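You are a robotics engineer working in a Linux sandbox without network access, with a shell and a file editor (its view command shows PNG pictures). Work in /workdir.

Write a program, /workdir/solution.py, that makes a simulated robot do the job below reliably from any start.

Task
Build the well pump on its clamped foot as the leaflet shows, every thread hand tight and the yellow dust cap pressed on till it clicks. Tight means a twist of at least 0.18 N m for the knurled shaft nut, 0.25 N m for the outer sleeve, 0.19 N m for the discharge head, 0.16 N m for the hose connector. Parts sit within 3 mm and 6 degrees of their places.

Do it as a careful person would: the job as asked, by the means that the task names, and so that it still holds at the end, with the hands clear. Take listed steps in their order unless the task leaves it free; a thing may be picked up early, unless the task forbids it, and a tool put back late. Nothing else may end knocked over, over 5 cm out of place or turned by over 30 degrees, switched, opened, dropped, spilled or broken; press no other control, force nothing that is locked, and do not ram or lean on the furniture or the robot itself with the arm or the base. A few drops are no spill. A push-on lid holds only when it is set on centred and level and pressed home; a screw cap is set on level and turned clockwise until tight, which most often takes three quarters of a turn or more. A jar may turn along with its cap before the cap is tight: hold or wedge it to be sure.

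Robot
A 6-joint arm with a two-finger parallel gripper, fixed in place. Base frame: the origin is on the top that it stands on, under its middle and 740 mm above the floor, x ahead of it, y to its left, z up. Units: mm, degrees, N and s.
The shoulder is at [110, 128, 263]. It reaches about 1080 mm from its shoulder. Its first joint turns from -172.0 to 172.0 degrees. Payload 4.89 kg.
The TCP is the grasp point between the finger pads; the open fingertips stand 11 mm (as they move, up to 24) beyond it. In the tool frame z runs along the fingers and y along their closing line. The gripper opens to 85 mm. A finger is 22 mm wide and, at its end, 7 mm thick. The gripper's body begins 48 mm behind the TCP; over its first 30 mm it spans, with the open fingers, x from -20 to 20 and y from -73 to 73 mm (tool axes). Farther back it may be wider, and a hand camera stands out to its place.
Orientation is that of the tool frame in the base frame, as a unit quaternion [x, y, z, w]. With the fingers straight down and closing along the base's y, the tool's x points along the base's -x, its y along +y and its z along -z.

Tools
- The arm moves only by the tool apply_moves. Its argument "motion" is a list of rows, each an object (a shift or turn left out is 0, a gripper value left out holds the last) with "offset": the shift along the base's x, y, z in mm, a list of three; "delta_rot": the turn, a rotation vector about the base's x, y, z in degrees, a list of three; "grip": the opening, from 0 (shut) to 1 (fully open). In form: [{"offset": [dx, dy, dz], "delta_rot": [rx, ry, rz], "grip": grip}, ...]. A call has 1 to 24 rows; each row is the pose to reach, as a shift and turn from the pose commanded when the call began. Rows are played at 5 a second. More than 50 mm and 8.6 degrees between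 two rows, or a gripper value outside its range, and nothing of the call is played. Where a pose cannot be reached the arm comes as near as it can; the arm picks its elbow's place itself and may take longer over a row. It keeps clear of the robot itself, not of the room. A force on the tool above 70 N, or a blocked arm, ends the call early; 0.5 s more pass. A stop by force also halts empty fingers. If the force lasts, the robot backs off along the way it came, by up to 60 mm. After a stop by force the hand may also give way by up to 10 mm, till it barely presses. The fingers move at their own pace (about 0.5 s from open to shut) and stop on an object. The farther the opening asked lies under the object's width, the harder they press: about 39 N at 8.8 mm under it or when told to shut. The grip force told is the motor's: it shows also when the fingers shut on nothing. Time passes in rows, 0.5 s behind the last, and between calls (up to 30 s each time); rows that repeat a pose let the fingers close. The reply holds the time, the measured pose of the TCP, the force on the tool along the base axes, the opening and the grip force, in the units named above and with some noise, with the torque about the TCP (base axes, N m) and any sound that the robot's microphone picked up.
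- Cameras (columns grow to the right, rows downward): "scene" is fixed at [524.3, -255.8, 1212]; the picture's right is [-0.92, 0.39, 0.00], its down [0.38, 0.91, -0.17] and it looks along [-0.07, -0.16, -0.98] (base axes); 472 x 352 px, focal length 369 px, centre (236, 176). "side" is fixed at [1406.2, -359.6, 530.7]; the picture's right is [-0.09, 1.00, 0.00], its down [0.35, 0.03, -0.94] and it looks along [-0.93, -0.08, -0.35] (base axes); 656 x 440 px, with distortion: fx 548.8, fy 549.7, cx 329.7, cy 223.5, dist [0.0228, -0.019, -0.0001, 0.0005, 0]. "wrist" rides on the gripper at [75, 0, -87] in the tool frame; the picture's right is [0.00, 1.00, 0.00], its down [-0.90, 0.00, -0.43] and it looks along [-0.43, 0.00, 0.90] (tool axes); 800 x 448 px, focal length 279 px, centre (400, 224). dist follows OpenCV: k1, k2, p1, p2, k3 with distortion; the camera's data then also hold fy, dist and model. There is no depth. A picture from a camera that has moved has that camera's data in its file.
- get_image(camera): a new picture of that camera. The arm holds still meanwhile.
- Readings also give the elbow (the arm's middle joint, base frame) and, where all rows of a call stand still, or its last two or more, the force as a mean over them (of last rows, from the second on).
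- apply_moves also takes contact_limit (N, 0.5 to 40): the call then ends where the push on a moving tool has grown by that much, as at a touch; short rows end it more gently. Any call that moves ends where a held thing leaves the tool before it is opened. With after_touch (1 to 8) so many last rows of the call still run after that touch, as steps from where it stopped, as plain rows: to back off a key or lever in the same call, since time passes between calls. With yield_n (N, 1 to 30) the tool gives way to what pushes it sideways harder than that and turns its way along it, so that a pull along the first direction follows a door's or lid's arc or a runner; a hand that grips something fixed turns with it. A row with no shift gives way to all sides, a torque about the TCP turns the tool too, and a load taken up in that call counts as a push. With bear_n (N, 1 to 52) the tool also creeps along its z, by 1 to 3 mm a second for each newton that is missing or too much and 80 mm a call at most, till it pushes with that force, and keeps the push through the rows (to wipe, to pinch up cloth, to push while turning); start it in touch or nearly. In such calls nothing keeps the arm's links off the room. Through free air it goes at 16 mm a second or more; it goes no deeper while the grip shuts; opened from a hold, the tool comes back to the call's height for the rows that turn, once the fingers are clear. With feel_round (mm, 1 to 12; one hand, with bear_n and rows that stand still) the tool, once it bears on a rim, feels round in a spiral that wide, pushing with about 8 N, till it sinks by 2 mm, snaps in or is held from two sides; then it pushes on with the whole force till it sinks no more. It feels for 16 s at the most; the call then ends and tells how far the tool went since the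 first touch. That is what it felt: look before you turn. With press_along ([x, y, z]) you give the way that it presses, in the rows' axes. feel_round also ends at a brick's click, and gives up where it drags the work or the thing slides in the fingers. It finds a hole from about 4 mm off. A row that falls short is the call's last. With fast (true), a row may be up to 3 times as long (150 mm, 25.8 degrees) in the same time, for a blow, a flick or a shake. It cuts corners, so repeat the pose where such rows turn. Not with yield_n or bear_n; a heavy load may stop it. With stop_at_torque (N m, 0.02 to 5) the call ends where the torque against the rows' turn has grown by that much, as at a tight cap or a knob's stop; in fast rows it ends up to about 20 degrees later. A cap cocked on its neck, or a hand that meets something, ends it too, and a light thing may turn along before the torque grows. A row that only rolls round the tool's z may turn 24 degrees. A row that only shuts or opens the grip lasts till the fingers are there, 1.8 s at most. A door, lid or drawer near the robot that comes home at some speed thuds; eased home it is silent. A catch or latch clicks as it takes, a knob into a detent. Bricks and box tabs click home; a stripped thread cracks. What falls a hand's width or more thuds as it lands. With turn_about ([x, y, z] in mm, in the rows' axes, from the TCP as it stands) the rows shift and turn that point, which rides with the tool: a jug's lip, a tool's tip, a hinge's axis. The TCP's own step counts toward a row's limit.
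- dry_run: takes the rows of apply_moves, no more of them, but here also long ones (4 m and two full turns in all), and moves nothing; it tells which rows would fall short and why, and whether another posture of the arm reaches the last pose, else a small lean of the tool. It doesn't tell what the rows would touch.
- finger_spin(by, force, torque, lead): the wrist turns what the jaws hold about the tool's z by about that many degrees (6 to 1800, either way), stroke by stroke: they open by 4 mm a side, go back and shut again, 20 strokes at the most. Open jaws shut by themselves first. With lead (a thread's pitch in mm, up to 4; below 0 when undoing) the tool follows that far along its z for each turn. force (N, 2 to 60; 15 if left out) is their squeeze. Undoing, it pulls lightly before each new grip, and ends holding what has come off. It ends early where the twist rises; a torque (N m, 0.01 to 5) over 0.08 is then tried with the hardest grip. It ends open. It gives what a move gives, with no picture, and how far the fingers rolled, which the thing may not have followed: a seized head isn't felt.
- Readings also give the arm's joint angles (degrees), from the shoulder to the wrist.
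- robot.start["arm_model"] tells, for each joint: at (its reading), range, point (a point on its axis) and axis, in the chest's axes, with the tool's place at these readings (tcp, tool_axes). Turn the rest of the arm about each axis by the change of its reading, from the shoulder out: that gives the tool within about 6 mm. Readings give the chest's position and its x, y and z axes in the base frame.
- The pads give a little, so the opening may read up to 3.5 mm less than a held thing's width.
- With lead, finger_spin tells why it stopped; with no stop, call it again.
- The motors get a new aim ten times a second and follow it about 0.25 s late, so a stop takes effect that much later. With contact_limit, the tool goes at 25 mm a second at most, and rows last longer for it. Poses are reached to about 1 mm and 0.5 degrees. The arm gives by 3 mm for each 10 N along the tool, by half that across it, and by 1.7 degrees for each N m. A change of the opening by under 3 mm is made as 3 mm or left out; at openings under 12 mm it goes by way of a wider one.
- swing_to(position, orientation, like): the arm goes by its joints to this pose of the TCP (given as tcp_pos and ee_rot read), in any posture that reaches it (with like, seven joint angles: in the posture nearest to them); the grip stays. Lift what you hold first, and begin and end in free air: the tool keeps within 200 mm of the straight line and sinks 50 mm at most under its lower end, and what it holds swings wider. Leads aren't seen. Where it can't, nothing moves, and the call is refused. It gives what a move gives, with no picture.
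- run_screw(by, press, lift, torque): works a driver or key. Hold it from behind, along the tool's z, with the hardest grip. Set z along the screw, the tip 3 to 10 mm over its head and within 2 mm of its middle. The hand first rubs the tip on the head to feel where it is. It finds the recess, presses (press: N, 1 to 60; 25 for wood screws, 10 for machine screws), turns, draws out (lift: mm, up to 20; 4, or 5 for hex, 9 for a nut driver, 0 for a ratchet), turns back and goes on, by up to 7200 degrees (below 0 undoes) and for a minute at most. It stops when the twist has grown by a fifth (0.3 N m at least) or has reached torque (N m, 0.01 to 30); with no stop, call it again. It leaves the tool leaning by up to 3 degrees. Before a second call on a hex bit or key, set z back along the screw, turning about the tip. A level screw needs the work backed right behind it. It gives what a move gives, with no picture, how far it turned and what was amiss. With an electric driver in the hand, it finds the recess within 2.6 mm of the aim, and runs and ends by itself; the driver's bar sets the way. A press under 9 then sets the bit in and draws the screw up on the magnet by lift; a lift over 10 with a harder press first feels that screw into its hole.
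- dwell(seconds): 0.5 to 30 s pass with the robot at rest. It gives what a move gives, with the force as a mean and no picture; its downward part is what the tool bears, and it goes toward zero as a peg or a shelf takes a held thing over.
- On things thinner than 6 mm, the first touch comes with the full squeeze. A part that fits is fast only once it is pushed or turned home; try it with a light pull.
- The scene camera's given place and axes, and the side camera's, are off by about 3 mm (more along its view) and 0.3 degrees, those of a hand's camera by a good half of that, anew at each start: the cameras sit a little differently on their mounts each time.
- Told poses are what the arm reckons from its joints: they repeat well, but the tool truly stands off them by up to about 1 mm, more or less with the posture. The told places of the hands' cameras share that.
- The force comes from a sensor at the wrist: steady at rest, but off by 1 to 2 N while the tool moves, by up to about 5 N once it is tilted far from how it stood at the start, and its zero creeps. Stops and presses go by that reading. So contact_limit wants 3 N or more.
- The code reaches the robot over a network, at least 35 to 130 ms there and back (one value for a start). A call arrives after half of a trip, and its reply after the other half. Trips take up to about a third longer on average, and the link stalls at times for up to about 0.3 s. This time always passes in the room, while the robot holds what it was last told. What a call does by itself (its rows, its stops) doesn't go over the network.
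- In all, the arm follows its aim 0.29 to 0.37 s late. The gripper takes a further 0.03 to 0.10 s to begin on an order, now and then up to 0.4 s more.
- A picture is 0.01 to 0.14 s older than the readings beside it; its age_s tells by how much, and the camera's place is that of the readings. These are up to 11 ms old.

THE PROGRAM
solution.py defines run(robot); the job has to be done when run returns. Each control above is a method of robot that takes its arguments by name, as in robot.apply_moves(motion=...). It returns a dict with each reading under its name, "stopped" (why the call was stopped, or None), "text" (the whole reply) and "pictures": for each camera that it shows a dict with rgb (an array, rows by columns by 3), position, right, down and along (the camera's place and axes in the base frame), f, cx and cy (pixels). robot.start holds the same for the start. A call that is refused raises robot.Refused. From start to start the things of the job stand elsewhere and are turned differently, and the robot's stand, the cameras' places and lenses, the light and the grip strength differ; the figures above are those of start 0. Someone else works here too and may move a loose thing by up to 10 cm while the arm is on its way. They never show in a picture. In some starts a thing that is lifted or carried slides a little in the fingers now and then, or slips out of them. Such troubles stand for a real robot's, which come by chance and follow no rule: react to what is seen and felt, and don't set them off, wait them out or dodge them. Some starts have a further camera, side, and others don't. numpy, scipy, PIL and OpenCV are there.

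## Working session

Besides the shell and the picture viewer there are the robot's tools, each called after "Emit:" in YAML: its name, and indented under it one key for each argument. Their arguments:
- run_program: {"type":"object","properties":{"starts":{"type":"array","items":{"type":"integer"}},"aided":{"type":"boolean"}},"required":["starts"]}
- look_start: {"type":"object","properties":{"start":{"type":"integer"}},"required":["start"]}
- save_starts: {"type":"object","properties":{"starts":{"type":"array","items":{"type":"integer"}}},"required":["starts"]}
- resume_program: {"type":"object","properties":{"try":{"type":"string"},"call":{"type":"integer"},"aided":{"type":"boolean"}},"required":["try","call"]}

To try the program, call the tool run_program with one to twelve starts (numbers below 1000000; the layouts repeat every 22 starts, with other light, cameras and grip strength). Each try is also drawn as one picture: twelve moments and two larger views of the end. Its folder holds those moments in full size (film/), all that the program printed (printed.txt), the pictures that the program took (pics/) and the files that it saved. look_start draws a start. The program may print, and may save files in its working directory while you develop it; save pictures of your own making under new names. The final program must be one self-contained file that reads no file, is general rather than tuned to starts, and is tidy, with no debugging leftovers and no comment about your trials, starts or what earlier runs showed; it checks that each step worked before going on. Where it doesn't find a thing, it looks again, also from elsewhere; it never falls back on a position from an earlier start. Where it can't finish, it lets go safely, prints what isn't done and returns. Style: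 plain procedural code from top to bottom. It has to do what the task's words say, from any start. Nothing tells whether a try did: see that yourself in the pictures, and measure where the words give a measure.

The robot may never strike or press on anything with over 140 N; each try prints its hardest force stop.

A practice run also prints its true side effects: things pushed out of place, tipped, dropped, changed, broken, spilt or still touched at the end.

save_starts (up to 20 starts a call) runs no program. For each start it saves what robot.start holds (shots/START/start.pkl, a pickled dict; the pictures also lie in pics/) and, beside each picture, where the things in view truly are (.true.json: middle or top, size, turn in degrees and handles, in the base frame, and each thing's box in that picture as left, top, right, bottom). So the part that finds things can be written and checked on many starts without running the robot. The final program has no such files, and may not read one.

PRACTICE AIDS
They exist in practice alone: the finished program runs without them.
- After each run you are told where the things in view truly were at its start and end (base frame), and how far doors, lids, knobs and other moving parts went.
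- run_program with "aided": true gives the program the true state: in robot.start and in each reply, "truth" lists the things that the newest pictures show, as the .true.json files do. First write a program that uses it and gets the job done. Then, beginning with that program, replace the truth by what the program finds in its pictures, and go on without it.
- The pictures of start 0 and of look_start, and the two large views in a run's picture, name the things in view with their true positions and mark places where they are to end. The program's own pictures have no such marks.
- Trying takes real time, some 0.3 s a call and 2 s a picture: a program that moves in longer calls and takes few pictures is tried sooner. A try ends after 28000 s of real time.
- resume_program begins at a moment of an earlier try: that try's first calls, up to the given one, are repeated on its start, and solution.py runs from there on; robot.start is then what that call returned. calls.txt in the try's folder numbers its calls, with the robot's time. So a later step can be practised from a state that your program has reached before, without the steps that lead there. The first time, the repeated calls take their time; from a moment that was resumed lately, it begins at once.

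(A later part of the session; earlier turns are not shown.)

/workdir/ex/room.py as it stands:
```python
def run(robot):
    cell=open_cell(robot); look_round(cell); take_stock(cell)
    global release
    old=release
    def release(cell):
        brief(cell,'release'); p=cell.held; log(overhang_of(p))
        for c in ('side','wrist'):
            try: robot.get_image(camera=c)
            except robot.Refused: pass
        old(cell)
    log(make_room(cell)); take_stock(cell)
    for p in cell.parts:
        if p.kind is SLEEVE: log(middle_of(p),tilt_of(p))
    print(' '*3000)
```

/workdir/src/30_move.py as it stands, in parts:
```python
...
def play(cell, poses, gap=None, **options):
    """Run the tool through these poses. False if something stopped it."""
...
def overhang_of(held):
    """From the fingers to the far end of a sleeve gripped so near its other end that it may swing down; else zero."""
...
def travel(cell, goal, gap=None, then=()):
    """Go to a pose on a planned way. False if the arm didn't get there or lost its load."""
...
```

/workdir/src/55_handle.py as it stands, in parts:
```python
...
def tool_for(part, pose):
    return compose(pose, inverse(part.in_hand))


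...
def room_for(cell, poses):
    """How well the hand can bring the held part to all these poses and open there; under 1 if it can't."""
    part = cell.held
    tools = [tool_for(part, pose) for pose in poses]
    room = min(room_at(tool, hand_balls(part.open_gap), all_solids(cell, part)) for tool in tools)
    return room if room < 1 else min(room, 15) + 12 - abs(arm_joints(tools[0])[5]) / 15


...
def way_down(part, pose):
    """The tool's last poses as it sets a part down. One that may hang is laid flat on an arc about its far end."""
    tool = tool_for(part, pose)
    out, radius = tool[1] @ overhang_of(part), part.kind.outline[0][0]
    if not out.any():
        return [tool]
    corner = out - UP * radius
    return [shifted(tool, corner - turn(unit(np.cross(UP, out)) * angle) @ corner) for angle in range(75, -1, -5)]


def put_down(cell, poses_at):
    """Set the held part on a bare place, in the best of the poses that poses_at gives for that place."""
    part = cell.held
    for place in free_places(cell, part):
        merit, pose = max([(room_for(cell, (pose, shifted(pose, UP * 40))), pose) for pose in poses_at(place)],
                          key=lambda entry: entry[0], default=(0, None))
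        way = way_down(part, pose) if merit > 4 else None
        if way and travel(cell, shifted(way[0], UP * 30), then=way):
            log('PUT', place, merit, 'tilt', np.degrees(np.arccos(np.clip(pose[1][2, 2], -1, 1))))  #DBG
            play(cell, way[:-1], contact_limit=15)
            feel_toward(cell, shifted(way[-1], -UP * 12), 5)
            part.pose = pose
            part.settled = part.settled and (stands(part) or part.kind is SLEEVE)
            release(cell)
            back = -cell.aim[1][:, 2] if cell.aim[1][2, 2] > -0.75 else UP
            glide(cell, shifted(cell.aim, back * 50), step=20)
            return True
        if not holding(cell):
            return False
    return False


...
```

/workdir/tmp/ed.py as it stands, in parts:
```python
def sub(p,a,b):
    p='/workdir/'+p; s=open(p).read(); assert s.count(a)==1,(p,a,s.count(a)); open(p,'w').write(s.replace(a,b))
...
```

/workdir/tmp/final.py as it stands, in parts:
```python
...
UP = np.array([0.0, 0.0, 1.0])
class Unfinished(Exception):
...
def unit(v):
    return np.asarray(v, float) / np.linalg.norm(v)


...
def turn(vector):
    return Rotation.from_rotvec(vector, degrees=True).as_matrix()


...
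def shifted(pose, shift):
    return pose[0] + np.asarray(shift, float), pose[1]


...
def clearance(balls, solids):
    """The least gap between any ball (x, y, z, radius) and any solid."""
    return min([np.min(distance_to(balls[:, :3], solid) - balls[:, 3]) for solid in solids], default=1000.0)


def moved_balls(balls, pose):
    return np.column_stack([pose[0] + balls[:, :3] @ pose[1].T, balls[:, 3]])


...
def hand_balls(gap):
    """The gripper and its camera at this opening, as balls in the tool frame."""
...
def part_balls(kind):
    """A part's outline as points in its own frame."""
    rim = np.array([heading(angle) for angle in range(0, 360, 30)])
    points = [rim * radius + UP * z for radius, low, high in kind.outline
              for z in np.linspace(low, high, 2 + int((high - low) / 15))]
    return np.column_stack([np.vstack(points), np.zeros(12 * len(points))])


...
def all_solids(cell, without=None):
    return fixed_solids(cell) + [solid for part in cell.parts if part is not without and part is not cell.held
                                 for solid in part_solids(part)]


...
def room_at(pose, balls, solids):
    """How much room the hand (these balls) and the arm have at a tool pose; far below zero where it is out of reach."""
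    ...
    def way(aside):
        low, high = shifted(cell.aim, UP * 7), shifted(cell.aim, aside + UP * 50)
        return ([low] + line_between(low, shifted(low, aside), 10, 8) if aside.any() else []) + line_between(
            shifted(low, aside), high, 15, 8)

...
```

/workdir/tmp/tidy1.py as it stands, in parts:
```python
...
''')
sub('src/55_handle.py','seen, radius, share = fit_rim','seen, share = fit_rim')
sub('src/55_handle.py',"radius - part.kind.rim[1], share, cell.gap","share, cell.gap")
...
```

Emit:
run_program:
  starts: [188,166]
  aided: true

```text
start 188: the program ran to its end; ended at 168 s after 93 calls; force stops 0; side effects: none; picture: runs/051_start188/film.png
truly, at the start (base frame, mm): strainer ring middle [120.0, -292.0, 11.0], turned -65.0 degrees; stage impeller middle [30.0, -464.0, 5.0], turned 179.0 degrees; diffuser bowl middle [202.0, -463.0, 10.0], turned -75.0 degrees; stage impeller middle [212.0, -709.0, 5.0], turned -65.0 degrees; diffuser bowl middle [186.0, -784.0, 10.0], turned 177.0 degrees; stage impeller middle [-51.0, -684.0, 5.0], turned -71.0 degrees; diffuser bowl middle [174.0, -577.0, 10.0], turned -83.0 degrees; stage impeller middle [-2.0, -857.0, 5.0], turned -46.0 degrees; diffuser bowl middle [304.0, -694.0, 10.0], turned -83.0 degrees; bearing spider middle [18.0, -737.0, 6.0], turned 173.0 degrees; shaft bush middle [123.0, -710.0, 9.0], turned 97.0 degrees; valve poppet middle [291.0, -207.0, 17.0], turned 134.0 degrees; knurled shaft nut middle [136.0, -486.0, 5.0], turned 158.0 degrees; outer sleeve middle [-69.0, -364.0, 30.0], turned -168.0 degrees; discharge head middle [273.0, -334.0, 18.0], turned -154.0 degrees; hose connector middle [3.0, -541.0, 16.0], turned -167.0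 degrees
truly, at the end (base frame, mm): strainer ring middle [120.0, -292.0, 11.0], turned -65.0 degrees; stage impeller middle [30.0, -464.0, 5.0], turned 179.0 degrees; diffuser bowl middle [202.0, -463.0, 10.0], turned -75.0 degrees; stage impeller middle [212.0, -709.0, 5.0], turned -65.0 degrees; diffuser bowl middle [186.0, -784.0, 10.0], turned 177.0 degrees; stage impeller middle [-51.0, -684.0, 5.0], turned -71.0 degrees; diffuser bowl middle [173.0, -576.0, 10.0], turned -82.0 degrees; stage impeller middle [-2.0, -857.0, 5.0], turned -46.0 degrees; diffuser bowl middle [308.0, -696.0, 10.0], turned -83.0 degrees; bearing spider middle [18.0, -737.0, 6.0], turned 173.0 degrees; shaft bush middle [123.0, -710.0, 9.0], turned 97.0 degrees; valve poppet middle [291.0, -207.0, 17.0], turned 134.0 degrees; knurled shaft nut middle [136.0, -486.0, 5.0], turned 158.0 degrees; outer sleeve middle [293.0, -632.0, 29.0], turned 140.0 degrees; discharge head middle [273.0, -334.0, 18.0], turned -154.0 degrees; hose connector middle [3.0, -541.0, 16.0], turned -167.0 degrees

start 166: the program ran to its end; ended at 177 s after 94 calls; force stops 0; side effects: none; picture: runs/051_start166/film.png
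truly, at the start (base frame, mm): strainer ring middle [120.0, -292.0, 11.0], turned -65.0 degrees; stage impeller middle [30.0, -464.0, 5.0], turned 179.0 degrees; diffuser bowl middle [202.0, -463.0, 10.0], turned -75.0 degrees; stage impeller middle [212.0, -709.0, 5.0], turned -65.0 degrees; diffuser bowl middle [186.0, -784.0, 10.0], turned 177.0 degrees; stage impeller middle [-52.0, -684.0, 5.0], turned -71.0 degrees; diffuser bowl middle [174.0, -577.0, 10.0], turned -83.0 degrees; stage impeller middle [-2.0, -857.0, 5.0], turned -46.0 degrees; diffuser bowl middle [304.0, -694.0, 10.0], turned -83.0 degrees; bearing spider middle [18.0, -737.0, 6.0], turned 173.0 degrees; shaft bush middle [123.0, -710.0, 9.0], turned 97.0 degrees; valve poppet middle [291.0, -207.0, 17.0], turned 134.0 degrees; knurled shaft nut middle [136.0, -486.0, 5.0], turned 158.0 degrees; outer sleeve middle [-70.0, -364.0, 30.0], turned -168.0 degrees; discharge head middle [273.0, -335.0, 18.0], turned -154.0 degrees; hose connector middle [3.0, -541.0, 16.0], turned -167.0 degrees
truly, at the end (base frame, mm): strainer ring middle [120.0, -292.0, 11.0], turned -65.0 degrees; stage impeller middle [30.0, -464.0, 5.0], turned 179.0 degrees; diffuser bowl middle [202.0, -463.0, 10.0], turned -75.0 degrees; stage impeller middle [212.0, -709.0, 5.0], turned -65.0 degrees; diffuser bowl middle [186.0, -784.0, 10.0], turned 177.0 degrees; stage impeller middle [-52.0, -684.0, 5.0], turned -71.0 degrees; diffuser bowl middle [174.0, -577.0, 10.0], turned -83.0 degrees; stage impeller middle [-2.0, -857.0, 5.0], turned -46.0 degrees; diffuser bowl middle [304.0, -694.0, 10.0], turned -83.0 degrees; bearing spider middle [18.0, -737.0, 6.0], turned 173.0 degrees; shaft bush middle [123.0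, -710.0, 9.0], turned 97.0 degrees; valve poppet middle [291.0, -207.0, 17.0], turned 134.0 degrees; knurled shaft nut middle [136.0, -486.0, 5.0], turned 158.0 degrees; outer sleeve middle [264.0, -545.0, 30.0], turned -19.0 degrees; discharge head middle [273.0, -335.0, 18.0], turned -154.0 degrees; hose connector middle [40.0, -550.0, 15.0], turned 54.0 degrees
```

```bash
cd /workdir && ./mkfinal >/dev/null; for n in 188 166; do ./pr 051_start$n 150 | sed -n '/EARLY/,$p' | grep -v "^dry" | head -24; echo; done; python3 - <<'E'
import cv2,glob,numpy as np
ims=[]
for n in (188,166):
    P=[p for p in sorted(glob.glob('runs/051_start%d/pics/*_side.png'%n))][1:2] or sorted(glob.glob('runs/051_start%d/film/*.png'%n))[8:9]
    i=cv2.imread(P[0]); ims.append(cv2.resize(i,(600,402)))
cv2.imwrite('tmp/v.png',np.hstack(ims))
E
```

```text
EARLY outer sleeve [ -57.04 -366.24   29.5 ]
band [ -68.36 -367.52  192.09] 0.2
PICK [ -20.97 -357.37   33.62] -167.91 40.0 -17.41
  picking outer sleeve [  -7.73 -354.53   29.5 ]
PUT [ 240.17 -532.63    0.  ] 20.88 tilt 89.98
   L15 t 116.4 part [ 105.7 -157.1  137.6] F [2.0, 3.5, -3.0] g 59.2 40.3 TOUCH 
   L5 t 117.5 part [ 106.3 -156.4  136.2] F [2.4, 3.0, -2.5] g 59.2 40.7 TOUCH 
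   release t 117.5 part [ 106.3 -156.4  136.2] F [2.4, 3.0, -2.5] g 59.2 40.7 TOUCH 
[-84.96   0.14  71.24]
    t 119.1 [197.4, -576.4, 140.4] F [2.5, 3.0, -0.1] g 67.0 0.0  ['heard: thud']
EARLY hose connector [   3.88 -540.71   16.  ]
PICK [   2.21 -539.4    28.03] 283.19 -40.0 -4.32
  picking hose connector [   7.44 -561.7    16.  ]
   L6 t 133.5 [4.5, -548.4, 40.5] F [0.4, 1.8, 1.5] g 35.5 3.4 TOUCH 
False
17 hea 1.00/2 bus 0.99/1 spi 0.97/2 rin 0.96/2 bow 0.96/3 pop 0.95/2 bow 0.94/3 imp 0.94/1 bow 0.94/3 imp 0.92/1 imp 0.91/1 nut 0.90/3 sle 0.87/447 co
[ 288.41 -632.44   29.5 ] 90.0

EARLY outer sleeve [ -62.34 -368.97   29.5 ]
band [ -68.71 -368.12  192.29] 0.2
PICK [ -21.36 -357.81   33.62] -167.71 40.0 -17.7
  picking outer sleeve [  -8.13 -354.92   29.5 ]
PUT [ 264.94 -544.8     0.  ] 25.21 tilt 90.33
   L5 t 126.3 part [180.7 -75.1  30.9] F [0.4, 1.2, -1.4] g 59.2 40.3 TOUCH 
   release t 126.3 part [180.7 -75.1  30.9] F [0.4, 1.2, -1.4] g 59.2 40.3 TOUCH 
[-84.3    0.39  71.55]
EARLY hose connector [   4.3  -541.13   16.  ]
PICK [   1.77 -540.12   28.03] 283.56 -40.0 -3.95
  picking hose connector [   7.14 -562.39   16.  ]
   L6 t 142.3 [4.0, -549.6, 38.6] F [0.6, -0.9, -0.3] g 36.7 19.8 TOUCH 
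False
17 hea 0.99/2 sle 0.99/379 bus 0.99/1 rin 0.97/2 spi 0.97/2 imp 0.95/3 bow 0.95/3 bow 0.94/2 imp 0.94/2 bow 0.94/3 bow 0.93/4 pop 0.93/2 imp 0.92/1 nu
[ 264.19 -543.48   29.5 ] 90.0
```

View /workdir/tmp/v.png

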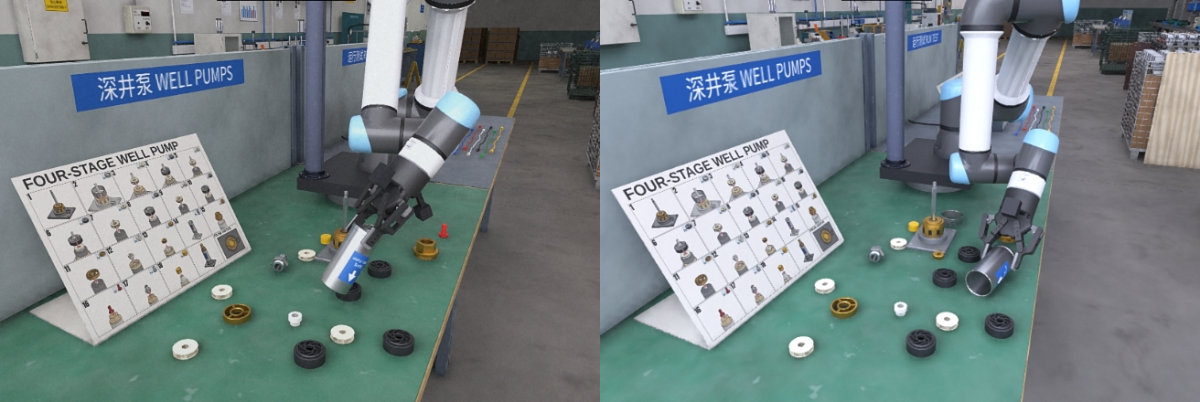

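```bash
cd /workdir && cat > tmp/e1.py <<'E'
import sys; sys.path.insert(0,'/workdir/tmp')
from ed import *
sub('src/55_handle.py','''    part = cell.held
    tools = [tool_for(part, pose) for pose in poses]
    room = min(room_at(tool, hand_balls(part.open_gap), all_solids(cell, part)) for tool in tools)
''','''    part, solids, out = cell.held, all_solids(cell), overhang_of(cell.held)
    tools = [tool_for(part, pose) for pose in poses]
    room = min(room_at(tool, hand_balls(part.open_gap), solids) for tool in tools)
    if out.any():
        room = min(room, clearance(moved_balls(part_balls(part.kind), shifted(poses[0], 0.7 * tools[0][1] @ out)), solids))
''')
sub('src/55_handle.py','''        if way and travel(cell, shifted(way[0], UP * 30), then=way):
''','''        if way and travel(cell, shifted(way[0], UP * 30), then=way) and play(cell, way[:-1], contact_limit=15):
''')
sub('src/55_handle.py','''            play(cell, way[:-1], contact_limit=15)
            feel''','''            feel''')
E
python3 tmp/e1.py; ./mk < ex/room.py;  ./pr 049_start188 130 | grep -A22 -m1 "EARLY hose" | grep -v "^dry"
```

```text
EARLY hose connector [   3.7 -540.9   16. ]
PICK [   2.31 -538.99   28.03] 283.54 -40.0 -4.11
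  picking hose connector [   7.67 -561.27   16.  ]
PUT [ 240.17 -532.63    0.  ] 24.86 tilt 89.77
   L5 t 189.7 part [ 124.7 -137.6   15.9] F [-0.9, 0.6, 1.5] g 20.4 41.0 TOUCH 
EARLY stage impeller [  29.55 -464.46    5.25]
rim [ 0.58  0.26 -5.25] 0.97
PICK [  35.93 -464.2    26.44] 0.0 -20.0 -0.82
  picking stage impeller [  30.13 -464.2     0.  ]
  grip [-0.99 -0.52  0.  ] 0.6 40.0 40.7 y -0.57
PUT [  25.05 -570.35    0.  ] 21.49 tilt 0.22
   L5 t 226.2 part [ -75.4 -159.9    0. ] F [1.9, 2.4, 1.7] g 40.0 40.5 TOUCH 
EARLY dust cap [  36.24 -373.54    8.5 ]
rim [ 1.85  3.48 -8.5 ] 0.96
PICK [  43.05 -369.18   29.74] 190.0 15.0 -6.98
  picking dust cap [  38.09 -370.06    0.  ]
  grip [-1.02 -0.38  0.  ] 0.72 26.6 40.3 y 0.02
PUT [ 252.71 -413.29    0.  ] 17.1 tilt 0.13
   L5 t 270.3 part [152.3  -3.1  -0.2] F [1.4, 0.8, 1.7] g 26.6 40.5 TOUCH 
rim [ -1.35  -0.48 -11.  ] 0.97
```

Emit:
run_program:
  starts: [188,144]
  aided: true

```text
start 188: the program ran to its end; ended at 197 s after 97 calls; force stops 0; side effects: none; picture: runs/052_start188/film.png
truly, at the start (base frame, mm): strainer ring middle [120.0, -292.0, 11.0], turned -65.0 degrees; stage impeller middle [30.0, -464.0, 5.0], turned 179.0 degrees; diffuser bowl middle [202.0, -463.0, 10.0], turned -75.0 degrees; stage impeller middle [212.0, -709.0, 5.0], turned -65.0 degrees; diffuser bowl middle [186.0, -784.0, 10.0], turned 177.0 degrees; stage impeller middle [-51.0, -684.0, 5.0], turned -71.0 degrees; diffuser bowl middle [174.0, -577.0, 10.0], turned -83.0 degrees; stage impeller middle [-2.0, -857.0, 5.0], turned -46.0 degrees; diffuser bowl middle [304.0, -694.0, 10.0], turned -83.0 degrees; bearing spider middle [18.0, -737.0, 6.0], turned 173.0 degrees; shaft bush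 middle [123.0, -710.0, 9.0], turned 97.0 degrees; valve poppet middle [291.0, -207.0, 17.0], turned 134.0 degrees; knurled shaft nut middle [136.0, -486.0, 5.0], turned 158.0 degrees; outer sleeve middle [-69.0, -364.0, 30.0], turned -168.0 degrees; discharge head middle [273.0, -334.0, 18.0], turned -154.0 degrees; hose connector middle [3.0, -541.0, 16.0], turned -167.0 degrees
truly, at the end (base frame, mm): strainer ring middle [120.0, -292.0, 11.0], turned -65.0 degrees; stage impeller middle [30.0, -464.0, 5.0], turned 179.0 degrees; diffuser bowl middle [202.0, -463.0, 10.0], turned -75.0 degrees; stage impeller middle [212.0, -709.0, 5.0], turned -65.0 degrees; diffuser bowl middle [186.0, -784.0, 10.0], turned 177.0 degrees; stage impeller middle [-51.0, -684.0, 5.0], turned -71.0 degrees; diffuser bowl middle [174.0, -577.0, 10.0], turned -83.0 degrees; stage impeller middle [-2.0, -857.0, 5.0], turned -46.0 degrees; diffuser bowl middle [304.0, -694.0, 10.0], turned -83.0 degrees; bearing spider middle [18.0, -737.0, 6.0], turned 173.0 degrees; shaft bush middle [123.0, -710.0, 9.0], turned 97.0 degrees; valve poppet middle [291.0, -207.0, 17.0], turned 134.0 degrees; knurled shaft nut middle [136.0, -486.0, 5.0], turned 158.0 degrees; outer sleeve middle [265.0, -592.0, 30.0], turned 144.0 degrees; discharge head middle [273.0, -334.0, 18.0], turned -154.0 degrees; hose connector middle [3.0, -541.0, 16.0], turned -167.0 degrees

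start 144: the program ran to its end; ended at 224 s after 109 calls; force stops 0; side effects: none; picture: runs/052_start144/film.png
truly, at the start (base frame, mm): strainer ring middle [120.0, -292.0, 11.0], turned -65.0 degrees; stage impeller middle [30.0, -464.0, 5.0], turned 179.0 degrees; diffuser bowl middle [202.0, -463.0, 10.0], turned -75.0 degrees; stage impeller middle [212.0, -709.0, 5.0], turned -65.0 degrees; diffuser bowl middle [186.0, -784.0, 10.0], turned 177.0 degrees; stage impeller middle [-52.0, -684.0, 5.0], turned -71.0 degrees; diffuser bowl middle [174.0, -577.0, 10.0], turned -83.0 degrees; stage impeller middle [-2.0, -857.0, 5.0], turned -46.0 degrees; diffuser bowl middle [304.0, -694.0, 10.0], turned -83.0 degrees; bearing spider middle [18.0, -737.0, 6.0], turned 173.0 degrees; shaft bush middle [123.0, -710.0, 9.0], turned 97.0 degrees; valve poppet middle [291.0, -207.0, 17.0], turned 134.0 degrees; knurled shaft nut middle [136.0, -486.0, 5.0], turned 158.0 degrees; outer sleeve middle [-70.0, -364.0, 30.0], turned -168.0 degrees; discharge head middle [273.0, -335.0, 18.0], turned -154.0 degrees; hose connector middle [3.0, -541.0, 16.0], turned -167.0 degrees
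truly, at the end (base frame, mm): strainer ring middle [120.0, -292.0, 11.0], turned -65.0 degrees; stage impeller middle [30.0, -464.0, 5.0], turned 179.0 degrees; diffuser bowl middle [202.0, -463.0, 10.0], turned -75.0 degrees; stage impeller middle [212.0, -709.0, 5.0], turned -65.0 degrees; diffuser bowl middle [186.0, -784.0, 10.0], turned 177.0 degrees; stage impeller middle [-52.0, -684.0, 5.0], turned -71.0 degrees; diffuser bowl middle [174.0, -577.0, 10.0], turned -83.0 degrees; stage impeller middle [-2.0, -857.0, 5.0], turned -46.0 degrees; diffuser bowl middle [304.0, -694.0, 10.0], turned -83.0 degrees; bearing spider middle [18.0, -737.0, 6.0], turned 173.0 degrees; shaft bush middle [123.0, -710.0, 9.0], turned 97.0 degrees; valve poppet middle [291.0, -207.0, 17.0], turned 134.0 degrees; knurled shaft nut middle [136.0, -486.0, 5.0], turned 158.0 degrees; outer sleeve middle [265.0, -590.0, 30.0], turned 146.0 degrees; discharge head middle [273.0, -335.0, 18.0], turned -154.0 degrees; hose connector middle [8.0, -562.0, 15.0], turned -167.0 degrees
```

```bash
cd /workdir && ./mkfinal >/dev/null; for n in 188 144; do ./pr 052_start$n 130 | sed -n '/EARLY/,$p' | grep -v "^dry" | head -16; echo; done
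```

```text
EARLY outer sleeve [ -60.05 -367.56   29.5 ]
band [ -68.3  -367.57  192.11] 0.21
PICK [ -20.93 -357.4    33.62] -167.89 40.0 -17.37
  picking outer sleeve [  -7.68 -354.56   29.5 ]
   L15 t 128.0 part [111.4 -73.1  48.8] F [-0.8, 0.8, -0.3] g 59.2 40.7 TOUCH 
PUT [ 262.89 -594.47    0.  ] 16.45 tilt 90.12
   L5 t 146.1 part [ 131.8 -236.8   27.9] F [-1.5, -0.4, 2.2] g 59.2 40.5 TOUCH 
   release t 146.1 part [ 131.8 -236.8   27.9] F [-1.5, -0.4, 2.2] g 59.2 40.5 TOUCH 
[-84.42  -0.04  71.15]
EARLY hose connector [   3.62 -540.26   16.  ]
PICK [   2.55 -539.26   28.03] 281.9 -40.0 -5.3
  picking hose connector [   7.27 -561.68   16.  ]
   L6 t 162.3 [4.6, -548.8, 40.6] F [-0.2, 2.2, 0.6] g 35.1 2.7 TOUCH 
False
17 bus 1.00/1 hea 1.00/2 rin 0.97/1 spi 0.97/2 sle 0.97/401 bow 0.96/3 bow 0.95/3 bow 0.95/1 bow 0.95/3 imp 0.94/1 pop 0.94/1 imp 
[ 262.44 -590.24   29.5 ] 90.0

EARLY outer sleeve [ -56.85 -368.8    29.5 ]
band [ -68.46 -367.2   192.67] 0.29
PICK [ -21.18 -356.57   33.62] -167.33 40.0 -17.68
  picking outer sleeve [  -7.97 -353.6    29.5 ]
   L15 t 122.3 part [ 188.4 -138.6  122.6] F [-0.6, 1.3, -0.7] g 59.3 31.4 TOUCH 
   L15 t 133.4 part [ 165.3 -159.6  121.9] F [0.6, -0.7, -1.7] g 59.3 32.1 TOUCH 
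   L15 t 146.4 part [ 158.2 -167.5  121.7] F [0.7, -1.6, -3.7] g 59.3 31.6 TOUCH 
   L15 t 158.1 part [ 202.7 -187.8  120.8] F [-0.6, 0.8, -0.6] g 59.3 31.1 TOUCH 
PUT [ 265.27 -590.84    0.  ] 16.46 tilt 89.89
   L5 t 173.2 part [ 133.9 -233.7   28.2] F [-0.4, 1.3, -0.2] g 59.3 32.4 TOUCH 
   release t 173.2 part [ 133.9 -233.7   28.2] F [-0.4, 1.3, -0.2] g 59.3 32.4 TOUCH 
[-84.94   0.18  71.01]
EARLY hose connector [   2.5 -542.5   16. ]
PICK [   2.48 -539.92   28.03] 283.41 -40.0 -3.86
  picking hose connector [   7.79 -562.2    16.  ]
   L6 t 189.6 [5.0, -549.2, 40.3] F [-0.5, 1.4, 0.4] g 36.9 3.8 TOUCH 
```

```bash
cd /workdir && cat > tmp/e1.py <<'E'
import sys; sys.path.insert(0,'/workdir/tmp')
from ed import *
sub('src/55_handle.py','''    corner = out - UP * radius
    return [shifted(tool, corner - turn(unit(np.cross(UP, out)) * angle) @ corner) for angle in range(75, -1, -5)]''','''    pivot = 1.25 * out - UP * radius
    return [shifted(tool, pivot - turn(unit(np.cross(UP, out)) * angle) @ pivot) for angle in range(70, -1, -5)]''')
sub('src/55_handle.py','on an arc about its far end.','on an arc that trails its far end.')
sub('src/55_handle.py','0.7 * tools[0][1] @ out','0.8 * tools[0][1] @ out')
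E
python3 tmp/e1.py; ./mk < ex/room.py
```

```text
(no output)
```

Emit:
run_program:
  starts: [144,188]
  aided: true

```text
start 144: the program ran to its end; ended at 252 s after 114 calls; force stops 0; side effects: none; picture: runs/053_start144/film.png
truly, at the start (base frame, mm): strainer ring middle [120.0, -292.0, 11.0], turned -65.0 degrees; stage impeller middle [30.0, -464.0, 5.0], turned 179.0 degrees; diffuser bowl middle [202.0, -463.0, 10.0], turned -75.0 degrees; stage impeller middle [212.0, -709.0, 5.0], turned -65.0 degrees; diffuser bowl middle [186.0, -784.0, 10.0], turned 177.0 degrees; stage impeller middle [-52.0, -684.0, 5.0], turned -71.0 degrees; diffuser bowl middle [174.0, -577.0, 10.0], turned -83.0 degrees; stage impeller middle [-2.0, -857.0, 5.0], turned -46.0 degrees; diffuser bowl middle [304.0, -694.0, 10.0], turned -83.0 degrees; bearing spider middle [18.0, -737.0, 6.0], turned 173.0 degrees; shaft bush middle [123.0, -710.0, 9.0], turned 97.0 degrees; valve poppet middle [291.0, -207.0, 17.0], turned 134.0 degrees; knurled shaft nut middle [136.0, -486.0, 5.0], turned 158.0 degrees; outer sleeve middle [-70.0, -364.0, 30.0], turned -168.0 degrees; discharge head middle [273.0, -335.0, 18.0], turned -154.0 degrees; hose connector middle [3.0, -541.0, 16.0], turned -167.0 degrees
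truly, at the end (base frame, mm): strainer ring middle [120.0, -292.0, 11.0], turned -65.0 degrees; stage impeller middle [30.0, -464.0, 5.0], turned 179.0 degrees; diffuser bowl middle [202.0, -463.0, 10.0], turned -75.0 degrees; stage impeller middle [212.0, -709.0, 5.0], turned -65.0 degrees; diffuser bowl middle [186.0, -784.0, 10.0], turned 177.0 degrees; stage impeller middle [-52.0, -684.0, 5.0], turned -71.0 degrees; diffuser bowl middle [174.0, -577.0, 10.0], turned -83.0 degrees; stage impeller middle [-2.0, -857.0, 5.0], turned -46.0 degrees; diffuser bowl middle [304.0, -694.0, 10.0], turned -83.0 degrees; bearing spider middle [18.0, -737.0, 6.0], turned 173.0 degrees; shaft bush middle [123.0, -710.0, 9.0], turned 97.0 degrees; valve poppet middle [291.0, -207.0, 17.0], turned 134.0 degrees; knurled shaft nut middle [136.0, -486.0, 5.0], turned 158.0 degrees; outer sleeve middle [271.0, -560.0, 30.0], turned 157.0 degrees; discharge head middle [273.0, -335.0, 18.0], turned -154.0 degrees; hose connector middle [42.0, -552.0, 16.0], turned 36.0 degrees

start 188: the program ran to its end; ended at 190 s after 95 calls; force stops 0; side effects: none; picture: runs/053_start188/film.png
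truly, at the start (base frame, mm): strainer ring middle [120.0, -292.0, 11.0], turned -65.0 degrees; stage impeller middle [30.0, -464.0, 5.0], turned 179.0 degrees; diffuser bowl middle [202.0, -463.0, 10.0], turned -75.0 degrees; stage impeller middle [212.0, -709.0, 5.0], turned -65.0 degrees; diffuser bowl middle [186.0, -784.0, 10.0], turned 177.0 degrees; stage impeller middle [-51.0, -684.0, 5.0], turned -71.0 degrees; diffuser bowl middle [174.0, -577.0, 10.0], turned -83.0 degrees; stage impeller middle [-2.0, -857.0, 5.0], turned -46.0 degrees; diffuser bowl middle [304.0, -694.0, 10.0], turned -83.0 degrees; bearing spider middle [18.0, -737.0, 6.0], turned 173.0 degrees; shaft bush middle [123.0, -710.0, 9.0], turned 97.0 degrees; valve poppet middle [291.0, -207.0, 17.0], turned 134.0 degrees; knurled shaft nut middle [136.0, -486.0, 5.0], turned 158.0 degrees; outer sleeve middle [-69.0, -364.0, 30.0], turned -168.0 degrees; discharge head middle [273.0, -334.0, 18.0], turned -154.0 degrees; hose connector middle [3.0, -541.0, 16.0], turned -167.0 degrees
truly, at the end (base frame, mm): strainer ring middle [120.0, -292.0, 11.0], turned -65.0 degrees; stage impeller middle [30.0, -464.0, 5.0], turned 179.0 degrees; diffuser bowl middle [202.0, -463.0, 10.0], turned -75.0 degrees; stage impeller middle [212.0, -709.0, 5.0], turned -65.0 degrees; diffuser bowl middle [186.0, -784.0, 10.0], turned 177.0 degrees; stage impeller middle [-51.0, -684.0, 5.0], turned -71.0 degrees; diffuser bowl middle [174.0, -577.0, 10.0], turned -83.0 degrees; stage impeller middle [-2.0, -857.0, 5.0], turned -46.0 degrees; diffuser bowl middle [304.0, -694.0, 10.0], turned -83.0 degrees; bearing spider middle [18.0, -737.0, 6.0], turned 173.0 degrees; shaft bush middle [123.0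, -710.0, 9.0], turned 97.0 degrees; valve poppet middle [291.0, -207.0, 17.0], turned 134.0 degrees; knurled shaft nut middle [136.0, -486.0, 5.0], turned 158.0 degrees; outer sleeve middle [267.0, -592.0, 29.0], turned -27.0 degrees; discharge head middle [273.0, -334.0, 18.0], turned -154.0 degrees; hose connector middle [5.0, -560.0, 16.0], turned -167.0 degrees
```

```bash
cd /workdir && ./mkfinal >/dev/null; for n in 188 144; do ./pr 053_start$n 130 | sed -n '/EARLY/,/EARLY hose/p' | grep -v "^dry" | head -16; echo; done
```

```text
EARLY outer sleeve [ -58.62 -367.69   29.5 ]
band [ -68.24 -367.57  192.05] 0.21
PICK [ -20.85 -357.45   33.62] -167.95 40.0 -17.41
  picking outer sleeve [  -7.6  -354.62   29.5 ]
PUT [ 263.73 -595.44    0.  ] 16.45 tilt 89.98
   L5 t 138.6 part [ 132.9 -237.4   29.6] F [-0.9, -0.1, -1.5] g 59.6 40.6 TOUCH 
   release t 138.6 part [ 132.9 -237.4   29.6] F [-0.9, -0.1, -1.5] g 59.6 40.6 TOUCH 
[-84.76   0.07  71.07]
EARLY hose connector [   3.17 -541.37   16.  ]

EARLY outer sleeve [ -55.63 -367.65   29.5 ]
band [ -68.43 -367.2   192.69] 0.3
PICK [ -21.16 -356.55   33.62] -167.31 40.0 -17.67
  picking outer sleeve [  -7.95 -353.57   29.5 ]
   L15 t 125.7 part [ 164.9 -179.6  124.7] F [-0.3, 1.2, -0.4] g 59.3 31.5 TOUCH 
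   L15 t 137.9 part [ 167.9 -150.1  124.2] F [-0.4, 1.0, -0.7] g 59.3 32.1 TOUCH 
   L15 t 155.8 part [ 171.8 -117.9  122.5] F [2.0, -1.0, -1.3] g 59.3 32.3 TOUCH 
   L15 t 170.0 part [ 154.5 -214.6  119.6] F [-0.4, 0.7, -0.2] g 59.3 31.8 TOUCH 
   L15 t 179.8 part [ 132.6 -126.3  115.6] F [-0.6, 1.0, -0.3] g 59.3 31.6 TOUCH 
   L15 t 188.1 part [ 148.5 -207.8  101.5] F [0.0, 1.2, -1.2] g 59.3 32.1 TOUCH 
PUT [ 268.41 -561.      0.  ] 15.86 tilt 89.99
   L5 t 200.8 part [ 151.6 -209.2   28.5] F [-1.1, 1.4, -0.1] g 59.3 32.1 TOUCH 
   release t 200.8 part [ 151.6 -209.2   28.5] F [-1.1, 1.4, -0.1] g 59.3 32.1 TOUCH 
[-84.54  -0.17  70.91]
EARLY hose connector [   2.69 -543.07   16.  ]
```

```bash
cd /workdir && ls && wc -l solution.py src/*.py && grep -n "way_down" -A32 src/55_handle.py | head -150
```

```text
ex
mk
mkfinal
pics
pr
runs
shots
sm
solution.py
src
start0
tb.py
tmp
  1876 solution.py
    20 src/00_head.py
    76 src/05_kinds.py
   113 src/10_geom.py
   111 src/20_room.py
   175 src/30_move.py
   130 src/40_see.py
    46 src/42_bench.py
   145 src/43_find.py
   199 src/44_survey.py
   212 src/46_fallen.py
    98 src/50_grasp.py
   236 src/55_handle.py
   350 src/60_fit.py
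  3787 total
84:def way_down(part, pose):
85-    """The tool's last poses as it sets a part down. One that may hang is laid flat on an arc that trails its far end."""
86-    tool = tool_for(part, pose)
87-    out, radius = tool[1] @ overhang_of(part), part.kind.outline[0][0]
88-    if not out.any():
89-        return [tool]
90-    pivot = 1.25 * out - UP * radius
91-    return [shifted(tool, pivot - turn(unit(np.cross(UP, out)) * angle) @ pivot) for angle in range(70, -1, -5)]
92-
93-
94-def put_down(cell, poses_at):
95-    """Set the held part on a bare place, in the best of the poses that poses_at gives for that place."""
96-    part = cell.held
97-    for place in free_places(cell, part):
98-        merit, pose = max([(room_for(cell, (pose, shifted(pose, UP * 40))), pose) for pose in poses_at(place)],
99-                          key=lambda entry: entry[0], default=(0, None))
100:        way = way_down(part, pose) if merit > 4 else None
101-        if way and travel(cell, shifted(way[0], UP * 30), then=way) and play(cell, way[:-1], contact_limit=15):
102-            log('PUT', place, merit, 'tilt', np.degrees(np.arccos(np.clip(pose[1][2, 2], -1, 1))))  #DBG
103-            feel_toward(cell, shifted(way[-1], -UP * 12), 5)
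104-            part.pose = pose
105-            part.settled = part.settled and (stands(part) or part.kind is SLEEVE)
106-            release(cell)
107-            back = -cell.aim[1][:, 2] if cell.aim[1][2, 2] > -0.75 else UP
108-            glide(cell, shifted(cell.aim, back * 50), step=20)
109-            return True
110-        if not holding(cell):
111-            return False
112-    return False
113-
114-
115-def resting_poses(part, place, lean):
116-    """The poses in which a held part touches the mat at this place, with the hand at this lean."""
117-    poses = []
118-    for yaw in range(0, 360, 15):
119-        axes = hand_rotation(yaw, lean) @ part.in_hand[1]
120-        lowest = np.min(part_balls(part.kind)[:, :3] @ axes[2])
121-        poses.append((place - axes[:, 2] * [1, 1, 0] * part.kind.height / 2 - UP * lowest, axes))
122-    return poses
123-
124-
125-def tilt_to_lose(part):
126-    """How far to turn a part toward upright at one go: all the way, or till it lies if the hand can't lean that much."""
127-    tilt = tilt_of(part)
128-    return tilt if tilt <= part.kind.steepest + 66 else tilt - 105
129-
130-
131-def raising_grasps(cell, part, yaws):
132-    """Grasps of a lying or fallen part from its upper end, with which the hand can turn it toward upright."""
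```

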